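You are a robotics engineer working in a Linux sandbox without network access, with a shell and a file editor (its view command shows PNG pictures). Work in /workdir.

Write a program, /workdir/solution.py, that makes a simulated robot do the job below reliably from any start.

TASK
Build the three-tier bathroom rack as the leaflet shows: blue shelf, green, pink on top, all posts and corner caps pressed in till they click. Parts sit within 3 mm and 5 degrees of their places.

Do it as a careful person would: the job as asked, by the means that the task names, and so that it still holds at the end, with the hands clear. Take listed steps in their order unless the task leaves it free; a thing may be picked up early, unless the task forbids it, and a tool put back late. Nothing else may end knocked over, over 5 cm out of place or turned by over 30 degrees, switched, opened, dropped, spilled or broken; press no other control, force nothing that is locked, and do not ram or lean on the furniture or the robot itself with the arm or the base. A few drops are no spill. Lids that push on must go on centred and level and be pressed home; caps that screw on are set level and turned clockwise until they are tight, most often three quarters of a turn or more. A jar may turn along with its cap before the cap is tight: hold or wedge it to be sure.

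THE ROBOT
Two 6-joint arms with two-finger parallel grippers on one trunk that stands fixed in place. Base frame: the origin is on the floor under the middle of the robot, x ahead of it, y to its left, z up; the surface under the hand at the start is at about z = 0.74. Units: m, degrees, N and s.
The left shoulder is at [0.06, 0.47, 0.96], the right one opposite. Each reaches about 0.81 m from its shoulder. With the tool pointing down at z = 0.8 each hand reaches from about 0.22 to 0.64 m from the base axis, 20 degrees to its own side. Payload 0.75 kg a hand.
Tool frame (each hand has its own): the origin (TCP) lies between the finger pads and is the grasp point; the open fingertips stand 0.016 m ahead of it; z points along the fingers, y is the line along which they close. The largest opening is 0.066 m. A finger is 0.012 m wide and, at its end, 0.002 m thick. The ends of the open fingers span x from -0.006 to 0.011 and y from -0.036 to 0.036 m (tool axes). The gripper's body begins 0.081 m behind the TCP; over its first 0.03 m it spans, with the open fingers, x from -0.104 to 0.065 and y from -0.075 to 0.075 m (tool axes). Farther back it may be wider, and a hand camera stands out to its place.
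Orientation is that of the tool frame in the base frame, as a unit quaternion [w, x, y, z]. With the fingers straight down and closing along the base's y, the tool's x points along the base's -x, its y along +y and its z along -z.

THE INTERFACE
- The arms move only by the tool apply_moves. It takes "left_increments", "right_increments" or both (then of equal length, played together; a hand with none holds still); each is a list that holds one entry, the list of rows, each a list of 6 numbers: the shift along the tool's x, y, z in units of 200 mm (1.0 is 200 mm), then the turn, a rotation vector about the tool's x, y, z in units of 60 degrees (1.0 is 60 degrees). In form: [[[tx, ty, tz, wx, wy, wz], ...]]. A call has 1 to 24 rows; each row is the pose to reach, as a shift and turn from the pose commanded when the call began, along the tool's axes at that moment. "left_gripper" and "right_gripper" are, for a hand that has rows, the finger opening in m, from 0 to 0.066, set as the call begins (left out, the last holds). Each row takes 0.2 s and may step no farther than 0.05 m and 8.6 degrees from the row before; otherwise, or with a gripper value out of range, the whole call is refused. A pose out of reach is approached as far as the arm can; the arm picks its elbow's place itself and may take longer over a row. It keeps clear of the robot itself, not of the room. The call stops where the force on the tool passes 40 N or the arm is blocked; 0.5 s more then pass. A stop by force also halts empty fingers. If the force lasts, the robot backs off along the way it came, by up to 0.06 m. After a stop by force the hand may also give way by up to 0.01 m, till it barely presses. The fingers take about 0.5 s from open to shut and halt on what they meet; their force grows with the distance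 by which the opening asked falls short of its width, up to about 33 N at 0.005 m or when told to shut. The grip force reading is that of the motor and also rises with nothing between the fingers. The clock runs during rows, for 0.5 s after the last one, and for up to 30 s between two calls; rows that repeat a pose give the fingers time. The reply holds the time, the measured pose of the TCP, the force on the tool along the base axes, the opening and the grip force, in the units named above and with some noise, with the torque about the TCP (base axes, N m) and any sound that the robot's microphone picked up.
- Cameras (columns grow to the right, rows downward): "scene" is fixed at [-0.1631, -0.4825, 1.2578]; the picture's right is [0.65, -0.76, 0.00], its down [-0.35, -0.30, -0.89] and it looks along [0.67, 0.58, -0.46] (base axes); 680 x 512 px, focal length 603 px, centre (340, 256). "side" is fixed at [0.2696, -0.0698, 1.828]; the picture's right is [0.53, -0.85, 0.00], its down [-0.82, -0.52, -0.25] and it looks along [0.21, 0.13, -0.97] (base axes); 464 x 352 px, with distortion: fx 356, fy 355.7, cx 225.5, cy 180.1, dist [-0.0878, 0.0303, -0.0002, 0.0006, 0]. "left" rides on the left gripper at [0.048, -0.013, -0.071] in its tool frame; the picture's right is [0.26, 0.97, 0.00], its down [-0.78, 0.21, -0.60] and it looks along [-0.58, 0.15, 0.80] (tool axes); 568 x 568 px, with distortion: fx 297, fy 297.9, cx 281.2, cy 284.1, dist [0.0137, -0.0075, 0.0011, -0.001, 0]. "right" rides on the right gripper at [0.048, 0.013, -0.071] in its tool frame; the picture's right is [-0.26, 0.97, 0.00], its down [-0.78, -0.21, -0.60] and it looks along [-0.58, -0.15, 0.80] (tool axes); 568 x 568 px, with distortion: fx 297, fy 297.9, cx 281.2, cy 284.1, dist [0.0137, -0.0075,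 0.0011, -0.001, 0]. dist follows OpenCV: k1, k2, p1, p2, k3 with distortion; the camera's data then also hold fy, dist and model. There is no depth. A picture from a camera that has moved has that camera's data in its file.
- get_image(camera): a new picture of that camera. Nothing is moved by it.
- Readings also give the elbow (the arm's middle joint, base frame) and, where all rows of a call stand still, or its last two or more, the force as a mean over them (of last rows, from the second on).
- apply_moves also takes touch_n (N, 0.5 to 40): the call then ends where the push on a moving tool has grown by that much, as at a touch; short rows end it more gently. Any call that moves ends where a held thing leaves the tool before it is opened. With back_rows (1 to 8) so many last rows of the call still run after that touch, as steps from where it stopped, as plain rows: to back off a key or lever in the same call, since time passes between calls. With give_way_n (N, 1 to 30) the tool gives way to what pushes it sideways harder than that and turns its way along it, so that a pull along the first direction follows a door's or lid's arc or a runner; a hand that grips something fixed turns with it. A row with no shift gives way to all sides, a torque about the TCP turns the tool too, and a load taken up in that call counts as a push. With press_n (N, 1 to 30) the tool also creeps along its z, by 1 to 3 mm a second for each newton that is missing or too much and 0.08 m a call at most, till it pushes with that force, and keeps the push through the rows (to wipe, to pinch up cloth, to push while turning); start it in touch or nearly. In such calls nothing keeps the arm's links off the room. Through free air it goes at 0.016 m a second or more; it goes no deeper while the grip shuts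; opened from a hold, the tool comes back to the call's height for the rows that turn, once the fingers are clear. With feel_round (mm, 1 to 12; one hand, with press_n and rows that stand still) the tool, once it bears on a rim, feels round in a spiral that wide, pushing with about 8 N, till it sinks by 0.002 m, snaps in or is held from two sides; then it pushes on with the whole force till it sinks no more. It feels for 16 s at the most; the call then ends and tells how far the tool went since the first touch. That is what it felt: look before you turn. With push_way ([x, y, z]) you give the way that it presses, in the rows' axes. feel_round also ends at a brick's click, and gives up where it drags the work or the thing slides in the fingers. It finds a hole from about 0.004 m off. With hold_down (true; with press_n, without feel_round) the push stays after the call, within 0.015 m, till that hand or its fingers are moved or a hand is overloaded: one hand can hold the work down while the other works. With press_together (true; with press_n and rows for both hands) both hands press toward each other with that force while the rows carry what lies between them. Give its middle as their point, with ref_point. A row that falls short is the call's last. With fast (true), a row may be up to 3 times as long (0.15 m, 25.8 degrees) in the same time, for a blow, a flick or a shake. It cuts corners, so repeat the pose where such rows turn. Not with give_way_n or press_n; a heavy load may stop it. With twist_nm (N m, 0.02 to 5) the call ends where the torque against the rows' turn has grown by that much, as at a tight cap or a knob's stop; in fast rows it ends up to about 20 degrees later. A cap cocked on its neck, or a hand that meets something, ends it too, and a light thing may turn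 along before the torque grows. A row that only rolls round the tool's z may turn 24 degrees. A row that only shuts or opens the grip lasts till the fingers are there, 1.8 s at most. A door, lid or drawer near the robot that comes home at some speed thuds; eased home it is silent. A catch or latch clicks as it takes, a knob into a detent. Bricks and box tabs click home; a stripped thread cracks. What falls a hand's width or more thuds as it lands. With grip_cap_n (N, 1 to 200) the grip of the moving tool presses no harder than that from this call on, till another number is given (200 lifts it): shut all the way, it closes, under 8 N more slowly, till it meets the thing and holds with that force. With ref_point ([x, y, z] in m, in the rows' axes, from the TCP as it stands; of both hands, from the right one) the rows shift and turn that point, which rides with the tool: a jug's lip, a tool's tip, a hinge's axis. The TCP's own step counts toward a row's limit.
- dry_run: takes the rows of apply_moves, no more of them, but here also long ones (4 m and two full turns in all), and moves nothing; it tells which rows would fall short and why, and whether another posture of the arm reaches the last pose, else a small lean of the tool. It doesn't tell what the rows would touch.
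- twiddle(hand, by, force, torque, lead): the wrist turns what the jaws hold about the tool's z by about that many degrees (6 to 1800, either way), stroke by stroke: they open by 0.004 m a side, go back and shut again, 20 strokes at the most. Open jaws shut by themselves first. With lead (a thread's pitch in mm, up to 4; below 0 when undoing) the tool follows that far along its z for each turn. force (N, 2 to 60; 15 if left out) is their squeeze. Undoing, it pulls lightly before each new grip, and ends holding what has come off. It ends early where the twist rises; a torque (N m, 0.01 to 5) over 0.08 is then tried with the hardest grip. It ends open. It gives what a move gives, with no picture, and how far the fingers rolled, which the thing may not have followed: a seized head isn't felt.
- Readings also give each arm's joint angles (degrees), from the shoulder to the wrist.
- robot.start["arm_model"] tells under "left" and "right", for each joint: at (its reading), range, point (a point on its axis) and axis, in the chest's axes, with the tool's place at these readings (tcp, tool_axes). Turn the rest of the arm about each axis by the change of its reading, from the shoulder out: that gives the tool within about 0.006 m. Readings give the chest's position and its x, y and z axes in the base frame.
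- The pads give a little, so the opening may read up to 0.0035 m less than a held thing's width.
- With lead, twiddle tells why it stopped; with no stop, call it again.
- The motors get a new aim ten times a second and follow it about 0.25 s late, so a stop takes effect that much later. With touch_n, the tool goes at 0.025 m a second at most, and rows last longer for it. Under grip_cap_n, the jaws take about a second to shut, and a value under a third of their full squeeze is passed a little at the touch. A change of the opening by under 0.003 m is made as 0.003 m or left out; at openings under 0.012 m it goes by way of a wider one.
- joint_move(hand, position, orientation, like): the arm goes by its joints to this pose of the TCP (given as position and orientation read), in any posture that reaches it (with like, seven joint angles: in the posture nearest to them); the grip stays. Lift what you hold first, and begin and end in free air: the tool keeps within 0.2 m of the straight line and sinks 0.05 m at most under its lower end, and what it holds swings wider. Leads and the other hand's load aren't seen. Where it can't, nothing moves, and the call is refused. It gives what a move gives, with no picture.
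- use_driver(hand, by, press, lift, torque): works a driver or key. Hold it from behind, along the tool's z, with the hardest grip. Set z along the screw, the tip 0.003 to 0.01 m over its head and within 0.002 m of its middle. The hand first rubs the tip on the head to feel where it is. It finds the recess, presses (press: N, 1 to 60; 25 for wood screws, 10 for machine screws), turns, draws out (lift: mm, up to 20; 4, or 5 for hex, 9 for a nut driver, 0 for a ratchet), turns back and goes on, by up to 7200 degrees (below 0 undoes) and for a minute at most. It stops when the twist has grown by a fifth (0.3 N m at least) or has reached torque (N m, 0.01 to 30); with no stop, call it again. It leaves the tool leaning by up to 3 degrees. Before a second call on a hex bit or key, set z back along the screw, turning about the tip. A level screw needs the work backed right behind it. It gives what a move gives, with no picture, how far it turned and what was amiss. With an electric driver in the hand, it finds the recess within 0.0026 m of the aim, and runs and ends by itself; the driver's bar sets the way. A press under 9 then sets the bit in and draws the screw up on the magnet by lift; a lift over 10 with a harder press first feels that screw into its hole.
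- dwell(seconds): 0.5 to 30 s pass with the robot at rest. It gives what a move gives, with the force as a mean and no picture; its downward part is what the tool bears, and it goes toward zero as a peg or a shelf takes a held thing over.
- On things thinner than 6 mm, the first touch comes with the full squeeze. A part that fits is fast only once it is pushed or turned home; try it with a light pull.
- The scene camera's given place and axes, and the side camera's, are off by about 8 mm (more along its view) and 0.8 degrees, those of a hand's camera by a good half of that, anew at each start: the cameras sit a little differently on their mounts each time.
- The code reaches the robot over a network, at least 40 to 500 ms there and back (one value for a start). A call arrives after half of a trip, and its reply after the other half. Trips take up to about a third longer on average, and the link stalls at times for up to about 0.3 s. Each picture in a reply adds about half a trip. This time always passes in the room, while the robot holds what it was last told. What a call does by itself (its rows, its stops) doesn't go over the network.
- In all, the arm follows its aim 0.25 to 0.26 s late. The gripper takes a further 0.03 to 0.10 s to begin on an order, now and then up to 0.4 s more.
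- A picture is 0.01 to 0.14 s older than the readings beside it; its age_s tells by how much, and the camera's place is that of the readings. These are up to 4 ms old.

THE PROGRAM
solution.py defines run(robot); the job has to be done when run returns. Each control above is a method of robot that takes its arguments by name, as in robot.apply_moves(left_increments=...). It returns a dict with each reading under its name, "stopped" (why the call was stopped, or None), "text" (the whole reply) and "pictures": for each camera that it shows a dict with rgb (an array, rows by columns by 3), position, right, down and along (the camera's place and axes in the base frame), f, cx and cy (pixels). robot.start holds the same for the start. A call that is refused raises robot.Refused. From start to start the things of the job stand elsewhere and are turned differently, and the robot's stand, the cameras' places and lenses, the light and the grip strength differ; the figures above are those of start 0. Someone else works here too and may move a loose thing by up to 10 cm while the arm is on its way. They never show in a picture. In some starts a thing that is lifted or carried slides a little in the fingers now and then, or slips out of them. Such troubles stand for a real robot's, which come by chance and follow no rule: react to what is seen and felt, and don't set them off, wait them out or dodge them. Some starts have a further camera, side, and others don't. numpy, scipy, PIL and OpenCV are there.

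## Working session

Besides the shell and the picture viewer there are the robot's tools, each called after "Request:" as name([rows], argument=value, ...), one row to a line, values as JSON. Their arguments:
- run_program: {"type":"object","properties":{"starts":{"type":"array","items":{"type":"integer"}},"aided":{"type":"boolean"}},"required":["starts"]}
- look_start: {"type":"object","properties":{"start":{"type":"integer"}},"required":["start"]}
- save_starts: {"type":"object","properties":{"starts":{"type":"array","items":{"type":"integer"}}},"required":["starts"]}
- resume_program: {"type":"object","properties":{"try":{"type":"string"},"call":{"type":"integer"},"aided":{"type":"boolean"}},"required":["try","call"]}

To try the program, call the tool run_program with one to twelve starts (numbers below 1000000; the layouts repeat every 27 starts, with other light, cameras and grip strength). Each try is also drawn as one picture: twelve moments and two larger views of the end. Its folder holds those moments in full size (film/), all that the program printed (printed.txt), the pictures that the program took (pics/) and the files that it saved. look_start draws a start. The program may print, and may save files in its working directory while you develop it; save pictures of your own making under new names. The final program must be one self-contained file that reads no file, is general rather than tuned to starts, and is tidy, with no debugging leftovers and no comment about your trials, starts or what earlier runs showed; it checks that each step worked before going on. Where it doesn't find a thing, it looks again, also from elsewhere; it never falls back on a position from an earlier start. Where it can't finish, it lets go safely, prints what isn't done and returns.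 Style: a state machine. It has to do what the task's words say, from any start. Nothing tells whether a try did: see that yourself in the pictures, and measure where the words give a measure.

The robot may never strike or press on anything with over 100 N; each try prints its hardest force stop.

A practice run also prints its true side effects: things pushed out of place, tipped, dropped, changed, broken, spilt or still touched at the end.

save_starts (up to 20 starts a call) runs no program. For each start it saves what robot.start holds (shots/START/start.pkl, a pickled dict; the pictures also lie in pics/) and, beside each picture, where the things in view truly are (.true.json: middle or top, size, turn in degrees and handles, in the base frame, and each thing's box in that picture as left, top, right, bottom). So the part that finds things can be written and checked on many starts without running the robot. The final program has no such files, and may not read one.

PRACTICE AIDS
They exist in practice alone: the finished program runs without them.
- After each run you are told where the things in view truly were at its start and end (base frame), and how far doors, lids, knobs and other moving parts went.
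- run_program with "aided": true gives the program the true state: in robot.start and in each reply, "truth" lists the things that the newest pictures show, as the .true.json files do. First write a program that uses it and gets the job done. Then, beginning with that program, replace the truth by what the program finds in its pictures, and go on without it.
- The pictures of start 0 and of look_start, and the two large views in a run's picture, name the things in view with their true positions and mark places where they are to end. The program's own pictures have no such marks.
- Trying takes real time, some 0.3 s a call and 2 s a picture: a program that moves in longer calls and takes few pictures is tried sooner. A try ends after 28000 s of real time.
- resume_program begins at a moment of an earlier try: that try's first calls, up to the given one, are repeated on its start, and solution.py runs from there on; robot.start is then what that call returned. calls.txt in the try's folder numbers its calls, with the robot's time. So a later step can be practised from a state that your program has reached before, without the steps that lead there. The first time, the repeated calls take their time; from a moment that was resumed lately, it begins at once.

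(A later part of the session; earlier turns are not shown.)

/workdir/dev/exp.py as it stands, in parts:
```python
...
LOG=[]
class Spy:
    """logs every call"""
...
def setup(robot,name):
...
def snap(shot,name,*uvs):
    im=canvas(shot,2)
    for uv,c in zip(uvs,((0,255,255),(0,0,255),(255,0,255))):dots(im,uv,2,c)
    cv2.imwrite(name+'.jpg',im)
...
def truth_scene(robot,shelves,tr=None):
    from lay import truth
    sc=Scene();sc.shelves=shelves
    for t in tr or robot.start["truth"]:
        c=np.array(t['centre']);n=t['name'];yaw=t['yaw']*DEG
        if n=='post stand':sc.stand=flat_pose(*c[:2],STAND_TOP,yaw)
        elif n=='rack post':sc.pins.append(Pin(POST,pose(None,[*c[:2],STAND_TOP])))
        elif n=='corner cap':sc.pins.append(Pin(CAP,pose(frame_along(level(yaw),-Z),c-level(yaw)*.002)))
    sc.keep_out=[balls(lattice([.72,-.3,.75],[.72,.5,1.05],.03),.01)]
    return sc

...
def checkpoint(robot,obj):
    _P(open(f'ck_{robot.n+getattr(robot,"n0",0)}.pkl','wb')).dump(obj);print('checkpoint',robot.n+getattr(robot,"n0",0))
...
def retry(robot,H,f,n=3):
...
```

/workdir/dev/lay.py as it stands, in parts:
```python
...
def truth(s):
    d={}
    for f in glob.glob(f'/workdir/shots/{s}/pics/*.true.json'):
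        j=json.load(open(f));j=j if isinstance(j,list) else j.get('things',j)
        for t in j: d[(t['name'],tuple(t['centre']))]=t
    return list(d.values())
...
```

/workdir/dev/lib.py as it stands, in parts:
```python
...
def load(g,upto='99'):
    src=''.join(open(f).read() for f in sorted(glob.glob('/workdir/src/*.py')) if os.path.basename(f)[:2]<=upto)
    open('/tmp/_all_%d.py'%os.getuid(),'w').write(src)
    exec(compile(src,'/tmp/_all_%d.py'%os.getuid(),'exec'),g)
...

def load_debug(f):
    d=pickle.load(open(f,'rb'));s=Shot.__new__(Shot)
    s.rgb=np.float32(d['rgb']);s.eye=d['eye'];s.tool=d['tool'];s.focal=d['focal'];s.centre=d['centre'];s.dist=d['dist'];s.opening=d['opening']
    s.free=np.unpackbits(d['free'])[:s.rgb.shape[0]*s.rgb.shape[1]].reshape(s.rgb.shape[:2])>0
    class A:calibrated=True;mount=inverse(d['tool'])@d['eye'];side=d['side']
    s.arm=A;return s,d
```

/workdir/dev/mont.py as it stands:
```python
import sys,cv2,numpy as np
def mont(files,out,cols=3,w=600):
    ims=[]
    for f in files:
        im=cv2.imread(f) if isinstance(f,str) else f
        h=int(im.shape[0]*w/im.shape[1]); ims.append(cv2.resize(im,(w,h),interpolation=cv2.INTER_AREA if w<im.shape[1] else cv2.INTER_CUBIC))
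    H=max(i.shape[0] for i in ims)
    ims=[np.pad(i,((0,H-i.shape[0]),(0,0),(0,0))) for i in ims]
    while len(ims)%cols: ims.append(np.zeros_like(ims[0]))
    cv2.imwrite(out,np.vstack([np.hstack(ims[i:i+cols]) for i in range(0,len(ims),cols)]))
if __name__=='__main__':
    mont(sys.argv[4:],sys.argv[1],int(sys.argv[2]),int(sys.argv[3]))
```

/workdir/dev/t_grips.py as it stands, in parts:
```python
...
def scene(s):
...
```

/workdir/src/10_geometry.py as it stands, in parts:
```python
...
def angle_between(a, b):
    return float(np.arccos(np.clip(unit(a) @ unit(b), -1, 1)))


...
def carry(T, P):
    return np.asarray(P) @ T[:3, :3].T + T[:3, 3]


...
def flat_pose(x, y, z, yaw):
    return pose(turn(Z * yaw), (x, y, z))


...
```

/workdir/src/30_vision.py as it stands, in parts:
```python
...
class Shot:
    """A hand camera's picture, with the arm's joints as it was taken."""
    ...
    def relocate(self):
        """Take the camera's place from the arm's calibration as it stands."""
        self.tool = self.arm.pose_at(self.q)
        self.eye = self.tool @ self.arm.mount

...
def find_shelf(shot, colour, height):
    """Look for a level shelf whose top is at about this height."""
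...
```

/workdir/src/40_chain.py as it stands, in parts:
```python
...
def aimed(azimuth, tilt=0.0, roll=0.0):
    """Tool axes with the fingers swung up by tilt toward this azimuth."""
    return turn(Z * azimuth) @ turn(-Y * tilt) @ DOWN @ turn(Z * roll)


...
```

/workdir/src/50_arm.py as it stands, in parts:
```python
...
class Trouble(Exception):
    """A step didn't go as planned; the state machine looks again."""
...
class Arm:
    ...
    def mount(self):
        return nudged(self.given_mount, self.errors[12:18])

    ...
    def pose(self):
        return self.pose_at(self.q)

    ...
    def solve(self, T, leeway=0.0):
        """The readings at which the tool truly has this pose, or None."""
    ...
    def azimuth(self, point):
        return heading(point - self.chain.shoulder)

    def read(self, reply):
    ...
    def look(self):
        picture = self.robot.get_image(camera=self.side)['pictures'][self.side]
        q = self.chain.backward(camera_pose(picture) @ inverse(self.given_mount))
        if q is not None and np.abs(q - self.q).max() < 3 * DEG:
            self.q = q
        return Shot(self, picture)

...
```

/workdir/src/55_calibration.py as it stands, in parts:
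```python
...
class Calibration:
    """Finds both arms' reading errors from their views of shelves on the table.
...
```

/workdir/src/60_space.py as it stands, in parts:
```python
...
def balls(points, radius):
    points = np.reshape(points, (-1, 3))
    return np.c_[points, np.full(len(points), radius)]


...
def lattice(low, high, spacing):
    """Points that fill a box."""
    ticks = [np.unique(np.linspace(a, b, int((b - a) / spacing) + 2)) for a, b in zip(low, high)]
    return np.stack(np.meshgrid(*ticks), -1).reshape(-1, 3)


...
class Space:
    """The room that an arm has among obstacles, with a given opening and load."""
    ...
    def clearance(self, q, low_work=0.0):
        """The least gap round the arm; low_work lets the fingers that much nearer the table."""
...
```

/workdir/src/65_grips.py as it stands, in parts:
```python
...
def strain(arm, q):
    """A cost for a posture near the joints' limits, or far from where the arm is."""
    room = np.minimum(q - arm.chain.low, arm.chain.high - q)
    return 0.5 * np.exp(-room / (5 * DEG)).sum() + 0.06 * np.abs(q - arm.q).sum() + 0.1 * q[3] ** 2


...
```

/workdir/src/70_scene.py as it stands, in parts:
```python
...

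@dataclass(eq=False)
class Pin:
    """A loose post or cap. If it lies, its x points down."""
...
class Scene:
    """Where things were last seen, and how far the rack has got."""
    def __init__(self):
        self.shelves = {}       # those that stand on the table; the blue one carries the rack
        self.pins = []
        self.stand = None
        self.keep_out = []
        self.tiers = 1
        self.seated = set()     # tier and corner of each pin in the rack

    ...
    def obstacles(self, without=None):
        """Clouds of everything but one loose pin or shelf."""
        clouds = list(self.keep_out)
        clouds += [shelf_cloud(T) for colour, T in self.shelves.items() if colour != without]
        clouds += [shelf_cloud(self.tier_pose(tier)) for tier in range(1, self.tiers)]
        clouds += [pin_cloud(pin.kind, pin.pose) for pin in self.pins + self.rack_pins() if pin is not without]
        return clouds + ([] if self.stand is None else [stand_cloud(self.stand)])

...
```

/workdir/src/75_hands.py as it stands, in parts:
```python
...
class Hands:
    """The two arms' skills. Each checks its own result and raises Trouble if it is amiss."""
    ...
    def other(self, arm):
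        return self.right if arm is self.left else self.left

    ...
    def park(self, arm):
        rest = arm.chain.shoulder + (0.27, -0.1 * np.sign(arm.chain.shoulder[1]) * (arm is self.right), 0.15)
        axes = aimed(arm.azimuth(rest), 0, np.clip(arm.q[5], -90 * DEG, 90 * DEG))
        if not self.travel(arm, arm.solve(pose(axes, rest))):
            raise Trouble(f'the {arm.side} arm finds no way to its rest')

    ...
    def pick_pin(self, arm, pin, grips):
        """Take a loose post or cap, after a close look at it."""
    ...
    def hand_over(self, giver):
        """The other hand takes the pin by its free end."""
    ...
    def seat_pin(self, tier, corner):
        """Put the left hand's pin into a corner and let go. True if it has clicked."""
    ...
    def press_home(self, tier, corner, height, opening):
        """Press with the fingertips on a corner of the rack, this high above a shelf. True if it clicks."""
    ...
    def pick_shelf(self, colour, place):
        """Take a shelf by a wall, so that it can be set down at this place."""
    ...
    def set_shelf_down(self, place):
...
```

```bash
cd /workdir && cat > solution.py <<'E'
import sys;sys.path.insert(0,'/workdir/dev')
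from exp import *
def seat(robot,H,tier,corner,top):
    c=H.seat_pin(tier,corner);print('clicked',c)
    if not c:print('home',H.press_home(tier,corner,top,0.))
    checkpoint(robot,H)
def run(robot):
    robot=Spy(robot);robot.quiet=True
    L,R,sh=setup(robot,'4');robot.quiet=True
    sc=truth_scene(robot,sh);H=Hands(robot,sc);H.left,H.right=L,R
    H.go(L,pose(aimed(-15*DEG,30*DEG,np.pi*.9),[.6,.3,1.0])) if 0 else None
    H.go(L,pose(aimed(-15*DEG,45*DEG,0),[.64,.28,.99]));snap(L.look(),'leaf')
    site=flat_pose(.43,.31,.782,10*DEG)
    retry(robot,H,lambda:(H.pick_shelf('blue',site),H.set_shelf_down(site)));checkpoint(robot,H)
    H.park(L)
    import lib
    lib.TIER_PINS=(CAP,CAP,CAP)
    cap=min([p for p in sc.pins if p.kind is CAP],key=lambda p:p.pose[1,3])
    H.pick_pin(R,cap,PEG_GRIPS);H.hand_over(R);H.park(R);seat(robot,H,0,0,CAP.top)
    cap=max([p for p in sc.pins if p.kind is CAP],key=lambda p:p.pose[0,3])
    H.pick_pin(L,cap,HEAD_GRIPS);H.hand_over(L);H.hand_over(R);H.park(R);seat(robot,H,0,1,CAP.top)
    robot.get_image(camera='scene')
E
```

```text
(no output)
```

Request:
run_program(starts=[4], aided=true)

```text
start 4: the program crashed; ended at 28 s after 17 calls; force stops 0; side effects: none; picture: runs/022_start4/film.png
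truly, at the start (base frame, m): blue shelf middle [0.563, 0.258, 0.761], turned 27.0 degrees; green shelf middle [0.364, 0.536, 0.757], turned 100.0 degrees; pink shelf middle [0.576, 0.52, 0.757], turned 84.0 degrees; rack post middle [0.514, 0.103, 0.795], turned 87.0 degrees; rack post middle [0.511, 0.051, 0.795], turned 87.0 degrees; rack post middle [0.508, -0.001, 0.795], turned 87.0 degrees; rack post middle [0.506, -0.053, 0.795], turned 87.0 degrees; rack post middle [0.456, 0.106, 0.795], turned 87.0 degrees; rack post middle [0.453, 0.054, 0.795], turned 87.0 degrees; rack post middle [0.451, 0.002, 0.795], turned 87.0 degrees; rack post middle [0.448, -0.05, 0.795], turned 87.0 degrees; corner cap middle [0.525, -0.123, 0.751], turned -154.0 degrees; corner cap middle [0.345, -0.007, 0.751], turned -92.0 degrees; corner cap middle [0.62, 0.092, 0.751], turned -26.0 degrees; corner cap middle [0.341, 0.182, 0.751], turned -161.0 degrees; post stand middle [0.452, 0.028, 0.751], turned -93.0 degrees
truly, at the end (base frame, m): blue shelf middle [0.426, 0.311, 0.761], turned 10.0 degrees; green shelf middle [0.364, 0.536, 0.757], turned 100.0 degrees; pink shelf middle [0.576, 0.52, 0.757], turned 84.0 degrees; rack post middle [0.514, 0.103, 0.795], turned 87.0 degrees; rack post middle [0.511, 0.051, 0.795], turned 87.0 degrees; rack post middle [0.508, -0.001, 0.795], turned 87.0 degrees; rack post middle [0.506, -0.053, 0.795], turned 87.0 degrees; rack post middle [0.456, 0.106, 0.795], turned 87.0 degrees; rack post middle [0.453, 0.054, 0.795], turned 87.0 degrees; rack post middle [0.451, 0.002, 0.795], turned 87.0 degrees; rack post middle [0.448, -0.05, 0.795], turned 87.0 degrees; corner cap middle [0.525, -0.123, 0.751], turned -154.0 degrees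; corner cap middle [0.345, -0.007, 0.751], turned -92.0 degrees; corner cap middle [0.62, 0.092, 0.751], turned -26.0 degrees; corner cap middle [0.341, 0.182, 0.751], turned -161.0 degrees; post stand middle [0.452, 0.028, 0.751], turned -93.0 degrees
  [1] shelf blue share 0.76 hits 227 moved(tool) [-0.48  0.09 -0.15] [-0.04  0.06  0.01] in tool [  3.34 -65.03  47.46]
  [2] held blue share 0.58 hits 57 moved(tool) [0.68 1.32 0.65] [-0.37 -0.68  0.15] in tool [  4.29 -68.16  -7.86]
  [3] held blue share 0.56 hits 55 moved(tool) [ 0.01 -0.1   0.25] [-0.26  0.07  0.04] in tool [  4.29 -68.26  -7.61]
checkpoint 14
  [4] pick cap share 0.27 hits 33 moved(tool) [-0.41 -1.05 -2.56] [ -1.16   3.27 -12.97] in tool [ 9.29 -1.73 56.22]
Traceback (most recent call last):
  File "solution.py", line 19, in run
    H.pick_pin(R,cap,PEG_GRIPS);H.hand_over(R);H.park(R);seat(robot,H,0,0,CAP.top)
    ~~~~~~~~~~^^^^^^^^^^^^^^^^^
  File "/tmp/_all_1000.py", line 1369, in pick_pin
    raise Trouble(f'the {pin.kind.name} is not where it was')
lib.Trouble: the cap is not where it was
```

```bash
cd /workdir && cut -c1-230 runs/022_start4/printed.txt | head -150
```

```text
  [1] shelf blue share 0.76 hits 227 moved(tool) [-0.48  0.09 -0.15] [-0.04  0.06  0.01] in tool [  3.34 -65.03  47.46]
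  [2] held blue share 0.58 hits 57 moved(tool) [0.68 1.32 0.65] [-0.37 -0.68  0.15] in tool [  4.29 -68.16  -7.86]
  [3] held blue share 0.56 hits 55 moved(tool) [ 0.01 -0.1   0.25] [-0.26  0.07  0.04] in tool [  4.29 -68.26  -7.61]
checkpoint 14
  [4] pick cap share 0.27 hits 33 moved(tool) [-0.41 -1.05 -2.56] [ -1.16   3.27 -12.97] in tool [ 9.29 -1.73 56.22]
Traceback (most recent call last):
  File "solution.py", line 19, in run
    H.pick_pin(R,cap,PEG_GRIPS);H.hand_over(R);H.park(R);seat(robot,H,0,0,CAP.top)
    ~~~~~~~~~~^^^^^^^^^^^^^^^^^
  File "/tmp/_all_1000.py", line 1369, in pick_pin
    raise Trouble(f'the {pin.kind.name} is not where it was')
lib.Trouble: the cap is not where it was
```

```bash
cd /workdir/runs/022_start4 && python3 ../../dev/mont.py /workdir/v/m.png 2 900 leaf.jpg d004_pick.jpg
```

```text
(no output)
```

View /workdir/v/m.png

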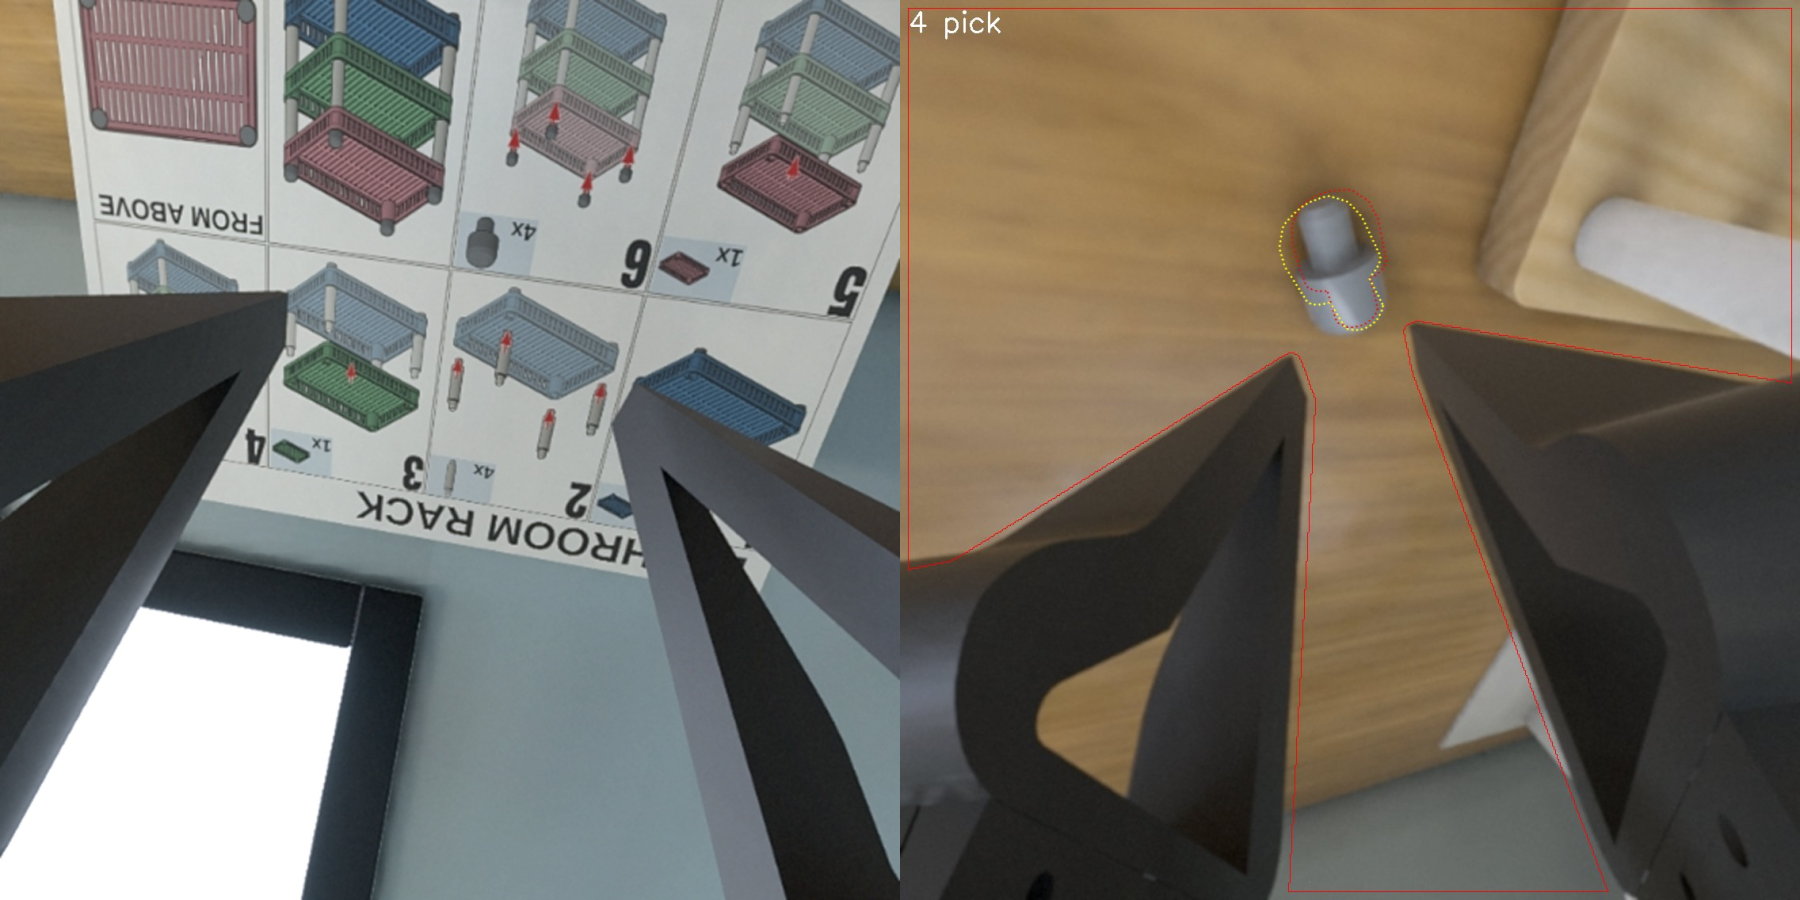

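```bash
cd /workdir && sed -i 's/pose(frame_along(level(yaw),-Z),c-level(yaw)\*.002)/pose(frame_along(-level(yaw),-Z),c+level(yaw)*.002)/' dev/exp.py && grep -n "corner cap" dev/*.py && sed -i '/leaf/d;/if 0 else/d' solution.py
```

```text
dev/exp.py:79:        elif n=='corner cap':sc.pins.append(Pin(CAP,pose(frame_along(-level(yaw),-Z),c+level(yaw)*.002)))
dev/lay.py:23:        elif n=='corner cap':cv2.circle(im,px(c),4,(0,0,255),-1)
dev/t_grips.py:10:        elif n=='corner cap':pins.append((CAP,pose(frame_along(level(yaw),-Z),c-level(yaw)*.002)))
```

Request:
run_program(starts=[4], aided=true)

```text
start 4: the program crashed; ended at 106 s after 75 calls; force stops 0; side effects: none; picture: runs/023_start4/film.png
truly, at the start (base frame, m): blue shelf middle [0.563, 0.258, 0.761], turned 27.0 degrees; green shelf middle [0.364, 0.536, 0.757], turned 100.0 degrees; pink shelf middle [0.576, 0.52, 0.757], turned 84.0 degrees; rack post middle [0.514, 0.103, 0.795], turned 87.0 degrees; rack post middle [0.511, 0.051, 0.795], turned 87.0 degrees; rack post middle [0.508, -0.001, 0.795], turned 87.0 degrees; rack post middle [0.506, -0.053, 0.795], turned 87.0 degrees; rack post middle [0.456, 0.106, 0.795], turned 87.0 degrees; rack post middle [0.453, 0.054, 0.795], turned 87.0 degrees; rack post middle [0.451, 0.002, 0.795], turned 87.0 degrees; rack post middle [0.448, -0.05, 0.795], turned 87.0 degrees; corner cap middle [0.525, -0.123, 0.751], turned -154.0 degrees; corner cap middle [0.345, -0.007, 0.751], turned -92.0 degrees; corner cap middle [0.62, 0.092, 0.751], turned -26.0 degrees; corner cap middle [0.341, 0.182, 0.751], turned -161.0 degrees; post stand middle [0.452, 0.028, 0.751], turned -93.0 degrees
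truly, at the end (base frame, m): blue shelf middle [0.427, 0.311, 0.761], turned 10.0 degrees; green shelf middle [0.364, 0.536, 0.757], turned 100.0 degrees; pink shelf middle [0.576, 0.52, 0.757], turned 84.0 degrees; rack post middle [0.514, 0.103, 0.795], turned 87.0 degrees; rack post middle [0.511, 0.051, 0.795], turned 87.0 degrees; rack post middle [0.508, -0.001, 0.795], turned 87.0 degrees; rack post middle [0.506, -0.053, 0.795], turned 87.0 degrees; rack post middle [0.456, 0.106, 0.795], turned 87.0 degrees; rack post middle [0.453, 0.054, 0.795], turned 87.0 degrees; rack post middle [0.451, 0.002, 0.795], turned 87.0 degrees; rack post middle [0.448, -0.05, 0.795], turned 87.0 degrees; corner cap middle [0.509, 0.387, 0.784], turned -141.0 degrees; corner cap middle [0.345, -0.007, 0.751], turned -92.0 degrees; corner cap middle [0.548, 0.084, 0.751], turned 6.0 degrees; corner cap middle [0.341, 0.182, 0.751], turned -161.0 degrees; post stand middle [0.452, 0.028, 0.751], turned -93.0 degrees
-21.02  11.03 112.67 -58.29  60.49 -60.86]
  [8] take cap share 0.96 hits 86 moved(tool) [-0.33  0.59 -0.02] [-0.23  0.63  0.01] in tool [ 7.28  0.72 71.25]
  [9] gauge cap share 0.95 hits 74 moved(tool) [ 0.12  0.29 -1.16] [ 0.29 -3.08  0.04] in tool [ 3.48  0.19 17.2 ]
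  [10] tier blue share 0.70 hits 110 moved(tool) [-0.47 -0.52 -0.59] [-0.07  0.28 -0.43] in tool [112.93  -4.58  58.25]
  feel_in 1.39 0.006 [0.25 0.86 6.43] [1.6 0.3 2.9]
  feel_in 1.39 0 [0.97 0.05 2.91] [-0.6  0.9 10.5]
    press 6.0 side [0. 0. 0.] F [-2.   0.  13.8] sunk 0.5 tip [-0.05 -0.27 -0.51] rot [-0.09 -0.07 -0.05] lag [-0.05  2.01  0.63 -0.19 -0.31  0.08] tau [ 0.19  6.07  2.58  0.05 -0.51 -0.03] 0
    press 12.0 side [0. 0. 0.] F [ 4.4 -0.6 22.4] sunk 0.9 tip [-0.15 -0.04 -0.87] rot [-0.19 -0.08  0.01] lag [-0.13  2.67  0.83 -0.02 -0.25 -0.01] tau [-0.04 10.68  6.62  0.12  0.32 -0.03] 0
clicked False
  [11] tier blue share 0.75 hits 101 moved(tool) [-0.89 -0.05 -0.31] [-0.11  0.38  0.06] in tool [114.78  -3.86  74.28]
    press 6.0 side [0. 0. 0.] F [-0.7  0.3 14.7] sunk 0.1 tip [ 0.08  0.07 -0.05] rot [-0.01 -0.01  0.02] lag [ 0.07  1.81  0.68 -0.22 -0.44  0.42] tau [-0.05  6.53  3.26 -0.02 -0.3  -0.03] 0
    press 12.0 side [0. 0. 0.] F [ 3.2 -0.4 20.9] sunk 0.0 tip [ 0.12  0.07 -0.02] rot [-0.11 -0.12  0.01] lag [ 0.03  2.54  0.85 -0.12 -0.27  0.32] tau [-0.03  9.72  6.02 -0.02  0.26 -0.04] 0
    press 18.0 side [0. 0. 0.] F [ 1.4 -0.6 25.4] sunk 0.0 tip [-0.01  0.18 -0.04] rot [-0.11 -0.13  0.01] lag [ 0.02  3.22  1.1  -0.12 -0.25  0.32] tau [ 0.18 11.58  6.55  0.07 -0.05 -0.02] 0
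    press 24.0 side [0. 0. 0.] F [ 2.7 -0.9 33.4] sunk 0.2 tip [ 0.21  0.34 -0.2 ] rot [-0.22 -0.24  0.06] lag [-0.04  3.91  1.3  -0.   -0.07  0.24] tau [ 0.16 15.64  9.22  0.29  0.4   0.03] 0
home False
checkpoint 73
  [12] pick cap share 0.00 hits 0 moved(tool) [ 0.22 -0.27 -0.01] [-0.11 -0.08 -0.26] in tool [-4.86 -4.88 67.27]
Traceback (most recent call last):
  File "solution.py", line 19, in run
    H.pick_pin(L,cap,HEAD_GRIPS);H.hand_over(L);H.hand_over(R);H.park(R);seat(robot,H,0,1,CAP.top)
    ~~~~~~~~~~^^^^^^^^^^^^^^^^^^
  File "/tmp/_all_1000.py", line 1369, in pick_pin
    raise Trouble(f'the {pin.kind.name} is not where it was')
lib.Trouble: the cap is not where it was
```

```bash
cd /workdir && cut -c1-230 runs/023_start4/printed.txt | head -150
```

```text
  [1] shelf blue share 0.78 hits 202 moved(tool) [-0.26 -0.1  -0.03] [-0.02  0.08 -0.  ] in tool [  2.87 -70.64  41.82]
  [2] held blue share 0.59 hits 63 moved(tool) [ 0.16 -0.15  0.07] [-0.15 -0.28  0.05] in tool [  4.63 -68.17  -6.78]
   # 11 l t 13.9 rows 8 p [422.  376.6 820.2] F [-1.2, 0.4, 0.0] w 0.0 22.6  ['stopped in row 7 (left hand): the held thing left the tool; the commanded pose is now the measured one']
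TROUBLE the left arm was stopped: stopped in row 7 (left hand): the held thing left the tool; the commanded pose is now the measured one
  [3] shelf blue share 0.78 hits 207 moved(tool) [-3.74 -2.52  0.12] [-0.02  0.05 -0.22] in tool [ -2.03 -70.86  42.57]
  [4] held blue share 0.56 hits 55 moved(tool) [ 0.49  0.78 -0.01] [-0.34 -0.23  0.14] in tool [  2.26 -68.19  -9.04]
  [5] held blue share 0.62 hits 62 moved(tool) [-0.02  0.01  0.25] [ 0.05 -0.01  0.09] in tool [  2.23 -68.18  -8.79]
checkpoint 26
  [6] pick cap share 0.59 hits 57 moved(tool) [-0.79 -1.35 -1.04] [ 0.1  -0.33  0.51] in tool [-11.75  -4.16  61.95]
  [7] gauge cap share 0.52 hits 20 moved(tool) [-1.13  0.47  0.29] [0.01 0.01 0.04] in tool [-6.08 -0.46 10.87]
handover [ 61.77  45.78  57.77  22.59  26.17 -36.38] [0.38 0.16 0.94] [-21.02  11.03 112.67 -58.29  60.49 -60.86]
  [8] take cap share 0.96 hits 86 moved(tool) [-0.33  0.59 -0.02] [-0.23  0.63  0.01] in tool [ 7.28  0.72 71.25]
  [9] gauge cap share 0.95 hits 74 moved(tool) [ 0.12  0.29 -1.16] [ 0.29 -3.08  0.04] in tool [ 3.48  0.19 17.2 ]
  [10] tier blue share 0.70 hits 110 moved(tool) [-0.47 -0.52 -0.59] [-0.07  0.28 -0.43] in tool [112.93  -4.58  58.25]
  feel_in 1.39 0.006 [0.25 0.86 6.43] [1.6 0.3 2.9]
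  feel_in 1.39 0 [0.97 0.05 2.91] [-0.6  0.9 10.5]
    press 6.0 side [0. 0. 0.] F [-2.   0.  13.8] sunk 0.5 tip [-0.05 -0.27 -0.51] rot [-0.09 -0.07 -0.05] lag [-0.05  2.01  0.63 -0.19 -0.31  0.08] tau [ 0.19  6.07  2.58  0.05 -0.51 -0.03] 0
    press 12.0 side [0. 0. 0.] F [ 4.4 -0.6 22.4] sunk 0.9 tip [-0.15 -0.04 -0.87] rot [-0.19 -0.08  0.01] lag [-0.13  2.67  0.83 -0.02 -0.25 -0.01] tau [-0.04 10.68  6.62  0.12  0.32 -0.03] 0
clicked False
  [11] tier blue share 0.75 hits 101 moved(tool) [-0.89 -0.05 -0.31] [-0.11  0.38  0.06] in tool [114.78  -3.86  74.28]
    press 6.0 side [0. 0. 0.] F [-0.7  0.3 14.7] sunk 0.1 tip [ 0.08  0.07 -0.05] rot [-0.01 -0.01  0.02] lag [ 0.07  1.81  0.68 -0.22 -0.44  0.42] tau [-0.05  6.53  3.26 -0.02 -0.3  -0.03] 0
    press 12.0 side [0. 0. 0.] F [ 3.2 -0.4 20.9] sunk 0.0 tip [ 0.12  0.07 -0.02] rot [-0.11 -0.12  0.01] lag [ 0.03  2.54  0.85 -0.12 -0.27  0.32] tau [-0.03  9.72  6.02 -0.02  0.26 -0.04] 0
    press 18.0 side [0. 0. 0.] F [ 1.4 -0.6 25.4] sunk 0.0 tip [-0.01  0.18 -0.04] rot [-0.11 -0.13  0.01] lag [ 0.02  3.22  1.1  -0.12 -0.25  0.32] tau [ 0.18 11.58  6.55  0.07 -0.05 -0.02] 0
    press 24.0 side [0. 0. 0.] F [ 2.7 -0.9 33.4] sunk 0.2 tip [ 0.21  0.34 -0.2 ] rot [-0.22 -0.24  0.06] lag [-0.04  3.91  1.3  -0.   -0.07  0.24] tau [ 0.16 15.64  9.22  0.29  0.4   0.03] 0
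home False
checkpoint 73
  [12] pick cap share 0.00 hits 0 moved(tool) [ 0.22 -0.27 -0.01] [-0.11 -0.08 -0.26] in tool [-4.86 -4.88 67.27]
Traceback (most recent call last):
  File "solution.py", line 19, in run
    H.pick_pin(L,cap,HEAD_GRIPS);H.hand_over(L);H.hand_over(R);H.park(R);seat(robot,H,0,1,CAP.top)
    ~~~~~~~~~~^^^^^^^^^^^^^^^^^^
  File "/tmp/_all_1000.py", line 1369, in pick_pin
    raise Trouble(f'the {pin.kind.name} is not where it was')
lib.Trouble: the cap is not where it was
```

```bash
cd /workdir && cat dev/lay.py dev/t_grips.py && python3 - <<'E'
import sys;sys.path.insert(0,'dev')
from lay import truth
import numpy as np,pickle
for s in range(27):
    T=truth(s)
    st=pickle.load(open(f'shots/{s}/start.pkl','rb'))
    l=[t for t in T if t['name']=='leaflet']
    print(s,[(t['centre'],t['yaw'],t.get('size')) for t in l],st['left_position'],st['right_position'],st['chest position'],list(st['pictures']))
print({t['name'] for s in range(27) for t in truth(s)})
E
```

```text
import json,glob,numpy as np,cv2
def truth(s):
    d={}
    for f in glob.glob(f'/workdir/shots/{s}/pics/*.true.json'):
        j=json.load(open(f));j=j if isinstance(j,list) else j.get('things',j)
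        for t in j: d[(t['name'],tuple(t['centre']))]=t
    return list(d.values())
S=330
def px(p): return (int((0.85-p[1])*S),int((0.85-p[0])*S))
def rect(c,sx,sy,yaw):
    a=np.radians(yaw);u=np.array([np.cos(a),np.sin(a)]);v=np.array([-u[1],u[0]])
    return np.array([px(np.array(c[:2])+i*u*sx/2+j*v*sy/2) for i,j in((1,1),(1,-1),(-1,-1),(-1,1))])
def plot(s):
    im=np.full((int(.65*S),int(1.3*S),3),235,np.uint8)
    for sh in(.47,-.47):
        for r in(.52,.59):cv2.circle(im,px((.06,sh)),int(r*S),(170,170,170),1)
    cv2.line(im,px((.26,1)),px((.26,-1)),(0,0,0),1)
    for t in sorted(truth(s),key=lambda t:t['name']):
        n=t['name'];c=t['centre']
        col={'blue shelf':(200,100,0),'green shelf':(0,160,0),'pink shelf':(160,90,220),'post stand':(90,170,210)}.get(n)
        if col:cv2.fillPoly(im,[rect(c,*t['size'][:2],t['yaw'])],col)
        elif n=='rack post':cv2.circle(im,px(c),3,(0,0,0),-1)
        elif n=='corner cap':cv2.circle(im,px(c),4,(0,0,255),-1)
    cv2.putText(im,str(s),(3,15),0,.5,(0,0,0));return im
if __name__=='__main__':
    import sys;sys.path.insert(0,'dev');from mont import mont
    mont([plot(s) for s in range(27)],'v/a.png',4,int(1.3*S))
from lib import *
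from lay import truth
def scene(s):
    sh={};pins=[];stand=None
    for t in truth(s):
        c=np.array(t['centre']);n=t['name'];yaw=t['yaw']*DEG
        if 'shelf' in n:k=n.split()[0];sh[k]=flat_pose(*c[:2],TABLE+SHELF_HEIGHT[k],yaw)
        elif n=='post stand':stand=flat_pose(*c[:2],STAND_TOP,yaw)
        elif n=='rack post':pins.append((POST,pose(None,[*c[:2],STAND_TOP])))
        elif n=='corner cap':pins.append((CAP,pose(frame_along(level(yaw),-Z),c-level(yaw)*.002)))
    return sh,stand,pins
def arms(s):
    st=pickle.load(open(f'/workdir/shots/{s}/start.pkl','rb'));A=[Arm(Fake(st),h) for h in('left','right')]
    for a in A:a.calibrated=True
    return A
def desc(T,g):
    R=(T@inverse(g.grasp))[:3,:3];return f'tilt {angle_between(R[:,2],-Z)/DEG:.0f} spin {np.arcsin(abs(R[2,1]))/DEG:.0f}'
if __name__=='__main__':
  for s in range(27):
    sh,stand,pins=scene(s);L,R=arms(s);t0=time.time()
    base=[stand_cloud(stand)]+[shelf_cloud(T) for c,T in sh.items() if c!='blue']
    out=[]
    for k,T in pins:
        if k is CAP:
            ob=base+[pin_cloud(a,b) for a,b in pins if b is not T and a is CAP]
            r=[('Rpeg',best_grip(R,ob,T,PEG_GRIPS))]
            if r[0][1][0]>2.5:
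                r+=[('Lhead',best_grip(L,ob,T,HEAD_GRIPS)),('Rrough',best_grip(R,ob,T,ROUGH_GRIPS)),('Lrough',best_grip(L,ob,T,ROUGH_GRIPS))]
                out.append(f'  cap {T[:2,3]} '+'; '.join(f'{n} {c:.1f} {desc(T,g)} w{g.width*1000:.0f}' for n,(c,g) in r if g))
    print(s,round(time.time()-t0,1),'\n'.join(out));continue
    left=[T for k,T in pins if k is POST];seq=[]
    while left:
        opts=[]
        for T in left:
            ob=base+[pin_cloud(POST,b) for b in left if b is not T]
            for a in(L,R):
                c,g=best_grip(a,ob,T,top_grips(POST,(0,9,18,27,36,45)))
                if g:opts.append((c+(a is R)*1.5,a.side[0],T,g))
        if not opts:seq.append(f'FAIL{len(left)}');break
        c,h,T,g=min(opts,key=lambda o:o[0]);left=[b for b in left if b is not T];seq.append(f'{h}{desc(T,g).split()[1]}({c:.1f})')
    print(s,' '.join(seq),round(time.time()-t0,1));print('\n'.join(out)) if out else 0
    for c,T in sh.items():
        cst,g=best_grip(L,[stand_cloud(stand)]+[shelf_cloud(b) for b in sh.values() if b is not T]+[pin_cloud(a,b) for a,b in pins],T,wall_grips())
        if cst>1.2:print('  ',c,round(cst,1),g and (desc(T,g),g.grasp[:3,3]*1000))
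0 [] [0.3456, 0.0768, 0.9808] [0.4137, -0.2999, 1.0244] [-0.0, 0.0, 0.96] ['scene', 'right', 'left', 'side']
1 [] [0.3283, 0.1328, 1.0562] [0.269, -0.1094, 1.0666] [-0.0, 0.0002, 0.9599] ['scene', 'right', 'left', 'side']
2 [] [0.345, 0.0805, 1.0424] [0.384, -0.2816, 1.0682] [-0.0001, 0.0002, 0.96] ['scene', 'right', 'left', 'side']
3 [] [0.2706, 0.1035, 1.0774] [0.3763, -0.1819, 0.994] [0.0, -0.0001, 0.96] ['scene', 'right', 'left', 'side']
4 [] [0.4265, 0.3495, 1.0067] [0.2774, -0.0864, 1.0809] [0.0001, 0.0, 0.96] ['scene', 'right', 'left', 'side']
5 [] [0.3226, 0.146, 1.049] [0.3368, -0.1086, 1.0183] [-0.0, -0.0, 0.96] ['scene', 'right', 'left', 'side']
6 [] [0.2869, 0.0465, 1.0513] [0.4011, -0.2885, 1.0183] [0.0002, 0.0, 0.96] ['scene', 'right', 'left', 'side']
7 [] [0.376, 0.183, 1.0057] [0.3183, -0.155, 1.0701] [0.0, -0.0001, 0.9599] ['scene', 'right', 'left', 'side']
8 [] [0.3345, 0.1162, 0.9948] [0.32, -0.1525, 1.0237] [0.0002, 0.0001, 0.9601] ['scene', 'right', 'left', 'side']
9 [] [0.3223, 0.1471, 1.0223] [0.3613, -0.2119, 1.0201] [-0.0, 0.0001, 0.9599] ['scene', 'right', 'left', 'side']
10 [] [0.3415, 0.093, 1.0424] [0.3695, -0.1955, 1.0204] [0.0001, 0.0, 0.9599] ['scene', 'right', 'left', 'side']
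11 [] [0.3345, 0.117, 1.0395] [0.389, -0.1529, 0.9813] [-0.0, -0.0001, 0.9598] ['scene', 'right', 'left', 'side']
12 [] [0.4198, 0.3582, 1.0829] [0.3525, -0.0314, 0.988] [-0.0001, -0.0001, 0.96] ['scene', 'right', 'left', 'side']
13 [] [0.4487, 0.3171, 0.9944] [0.2835, -0.0605, 1.0714] [-0.0001, -0.0, 0.9599] ['scene', 'right', 'left', 'side']
14 [] [0.2826, 0.0652, 1.054] [0.3532, -0.2239, 1.0174] [0.0001, 0.0001, 0.9601] ['scene', 'right', 'left', 'side']
15 [] [0.3531, 0.0127, 0.9583] [0.3746, -0.3931, 1.0746] [-0.0001, 0.0, 0.9599] ['scene', 'right', 'left', 'side']
16 [] [0.2874, 0.0375, 1.0422] [0.3765, -0.2737, 1.0133] [-0.0002, -0.0, 0.96] ['scene', 'right', 'left', 'side']
17 [] [0.2726, 0.1001, 1.0689] [0.3215, -0.1485, 1.063] [0.0, 0.0001, 0.96] ['scene', 'right', 'left', 'side']
18 [] [0.3313, 0.1264, 1.0437] [0.3295, -0.1293, 1.0143] [-0.0002, 0.0, 0.96] ['scene', 'right', 'left', 'side']
19 [] [0.3357, 0.1133, 1.0211] [0.3157, -0.1608, 1.0331] [-0.0, 0.0003, 0.96] ['scene', 'right', 'left', 'side']
20 [] [0.3942, 0.1394, 0.9591] [0.3279, -0.134, 1.0473] [-0.0001, 0.0001, 0.96] ['scene', 'right', 'left', 'side']
21 [] [0.3139, 0.1638, 1.0412] [0.3248, -0.1408, 1.0016] [0.0001, 0.0001, 0.9599] ['scene', 'right', 'left', 'side']
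22 [] [0.2625, 0.1243, 1.0727] [0.3315, -0.1251, 1.0492] [-0.0002, 0.0001, 0.9599] ['scene', 'right', 'left', 'side']
23 [] [0.3281, 0.1337, 0.9896] [0.3596, -0.2142, 1.0232] [0.0001, 0.0001, 0.9598] ['scene', 'right', 'left', 'side']
24 [] [0.3346, 0.1161, 0.9824] [0.4029, -0.2655, 1.0237] [0.0001, -0.0, 0.96] ['scene', 'right', 'left', 'side']
25 [] [0.3228, 0.1463, 1.0185] [0.3618, -0.2104, 0.9859] [0.0, -0.0001, 0.96] ['scene', 'right', 'left', 'side']
26 [] [0.2769, 0.0862, 1.074] [0.393, -0.2806, 1.054] [-0.0001, 0.0002, 0.9601] ['scene', 'right', 'left', 'side']
{'corner cap', 'blue shelf', 'pink shelf', 'rack post', 'post stand', 'green shelf'}
```

```bash
cd /workdir && cat > src/80_eyes.py <<'E'
# -------------------------------------------------------- what the eyes do

SHELF_LOOKOUTS = ((0.42, 0.16), (0.40, 0.44), (0.60, 0.52), (0.58, 0.22), (0.45, 0.62), (0.45, -0.05))
TABLE_LOOKOUTS = ((0.34, 0.62), (0.56, 0.58), (0.60, 0.38), (0.35, 0.40), (0.34, 0.20), (0.60, 0.20),
                  (0.46, 0.10), (0.62, 0.04), (0.36, 0.02), (0.36, -0.08), (0.60, -0.04), (0.48, -0.12),
                  (0.62, -0.20), (0.34, -0.22), (0.56, -0.36), (0.36, -0.38))


class Eyes:
    """Looks for the parts with the hand cameras and keeps the scene up to date."""

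    def __init__(self, hands):
        self.hands, self.scene = hands, hands.scene
        self.random = np.random.default_rng(0)

    def look_at(self, arm, point, distances=(0.17, 0.3), choices=12):
        """A picture of a point, from the steepest of some random postures that show it."""
        space, options = Space(arm, self.scene.obstacles(), OPEN, arm.load), []
        for _ in range(4000):
            distance = self.random.uniform(*distances)
            swerve, tilt, roll = self.random.uniform((-50, -25, -130), (50, 55, 130)) * DEG
            axes = aimed(arm.azimuth(point) + swerve, tilt, roll)
            tool = pose(axes, point - axes @ (-0.12 * distance, 0, distance))
            q = arm.solve(tool)
            if q is not None and space.clearance(q) > space.margin + 5 * MM:
                slant = angle_between(carry(tool, arm.mount[:3, 3]) - point, Z)
                options.append((2 * slant ** 2 + strain(arm, q), tool))
                if len(options) == choices:
                    break
        if not options:
            raise Trouble(f'the {arm.side} camera cannot be brought to see a place')
        self.hands.go(arm, min(options, key=lambda option: option[0])[1], None if arm.load else OPEN)
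        return arm.look()

    def spot_shelves(self, shot, colours):
        found = {colour: find_shelf(shot, colour, TABLE + SHELF_HEIGHT[colour]) for colour in colours}
        found = {colour: fit_ for colour, fit_ in found.items() if fit_ is not None}
        self.scene.shelves.update({colour: fit_.pose for colour, fit_ in found.items()})
        return found

    def find_shelves(self):
        for x, y in SHELF_LOOKOUTS * 2:
            self.spot_shelves(self.look_at(self.hands.left, np.array([x, y, TABLE]), (0.26, 0.36)), COLOURS)
            if len(self.scene.shelves) == len(COLOURS):
                return
        raise Trouble('not all shelves are seen')

    def calibrate(self):
        """Look at the shelves from many sides till each arm's errors are known."""
        hands, shelves = self.hands, self.scene.shelves
        calibration, shots = Calibration([hands.left, hands.right]), []
        for arm, farthest in ((hands.left, 0.28), (hands.right, 0.4)):
            hands.park(hands.other(arm))
            for n in range(30):
                nearest = min(COLOURS, key=lambda colour: shelves[colour][1, 3])
                colour = COLOURS[n % 3] if arm is hands.left else nearest
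                shots.append(self.look_at(arm, shelves[colour][:3, 3], (0.14, farthest), choices=1))
                for colour, found in self.spot_shelves(shots[-1], COLOURS).items():
                    calibration.add(shots[-1], colour, found)
                useful = {tuple(view[1]) for view in calibration.views if view[0] is arm}
                if len(useful) > 3 and calibration.solve() < 2.5 and len(useful) >= 12:
                    break
            else:
                raise Trouble(f'the {arm.side} arm cannot be calibrated')
            arm.calibrated = True
            print(arm.side, n, np.median(calibration.misfits), arm.errors / np.r_[[DEG] * 12, [MM] * 3, [DEG] * 3, [MM] * 3])
        for shot in shots:
            shot.relocate()
        return shots

    def sweep(self, points):
        hands = self.hands
        return [self.look_at(hands.left if y > 0 else hands.right, np.array([x, y, TABLE])) for x, y in points]


E
python3 - <<'E'
p='/workdir/src/70_scene.py';s=open(p).read()
s=s.replace("""        self.keep_out = []
""","""        self.keep_out = [NEIGHBOURS, UNEXPLORED]
""")
s=s.replace('''@dataclass(eq=False)
class Pin:''','''NEIGHBOURS = balls(lattice((0.28, -0.62, TABLE), (0.85, -0.52, TABLE + 0.22), 0.03), 0.01)
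UNEXPLORED = balls(np.vstack([lattice((0.3, -0.45, TABLE + 0.09), (0.7, 0.7, TABLE + 0.09), 0.04),
                              lattice((0.72, -0.45, TABLE), (0.72, 0.6, TABLE + 0.3), 0.03)]), 0.01)


@dataclass(eq=False)
class Pin:''')
open(p,'w').write(s)
E
cat >> dev/exp.py <<'E'
def dump_shots(shots,name):
    pickle.dump([dict(rgb=np.float16(s.rgb),eye=s.eye,tool=s.tool,focal=s.focal,centre=s.centre,dist=s.dist,free=np.packbits(s.free),side=s.arm.side,opening=s.opening,q=s.q) for s in shots],open(name,'wb'))
E
python3 - <<'E'
p='/workdir/dev/lib.py';s=open(p).read()
s=s.replace("""def load_debug(f):
    d=pickle.load(open(f,'rb'));s=Shot.__new__(Shot)""","""def load_shots(f): return [load_debug(d)[0] for d in pickle.load(open(f,'rb'))]
def load_debug(f):
    d=f if isinstance(f,dict) else pickle.load(open(f,'rb'));s=Shot.__new__(Shot)""")
open(p,'w').write(s)
E
cat > solution.py <<'E'
import sys;sys.path.insert(0,'/workdir/dev')
from exp import *
def run(robot):
    robot=Spy(robot);robot.quiet=True
    sc=Scene();H=Hands(robot,sc);E=Eyes(H)
    H.park(H.right)
    E.find_shelves();print('shelves',robot.n,LOG[-1].get('time_s'))
    shots=E.calibrate();print('cal',robot.n,LOG[-2].get('time_s'))
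    dump_shots(shots,'cal.pkl')
    H.park(H.right)
    sw=E.sweep(TABLE_LOOKOUTS);dump_shots(sw,'sweep.pkl');print('sweep',robot.n,LOG[-2].get('time_s'))
    pickle.dump(({a.side:a.errors for a in (H.left,H.right)},sc.shelves),open('errors.pkl','wb'))
    pickle.dump((robot.start['truth'],[r.get('truth') for r in LOG]),open('truth.pkl','wb'))
E
```

```text
(no output)
```

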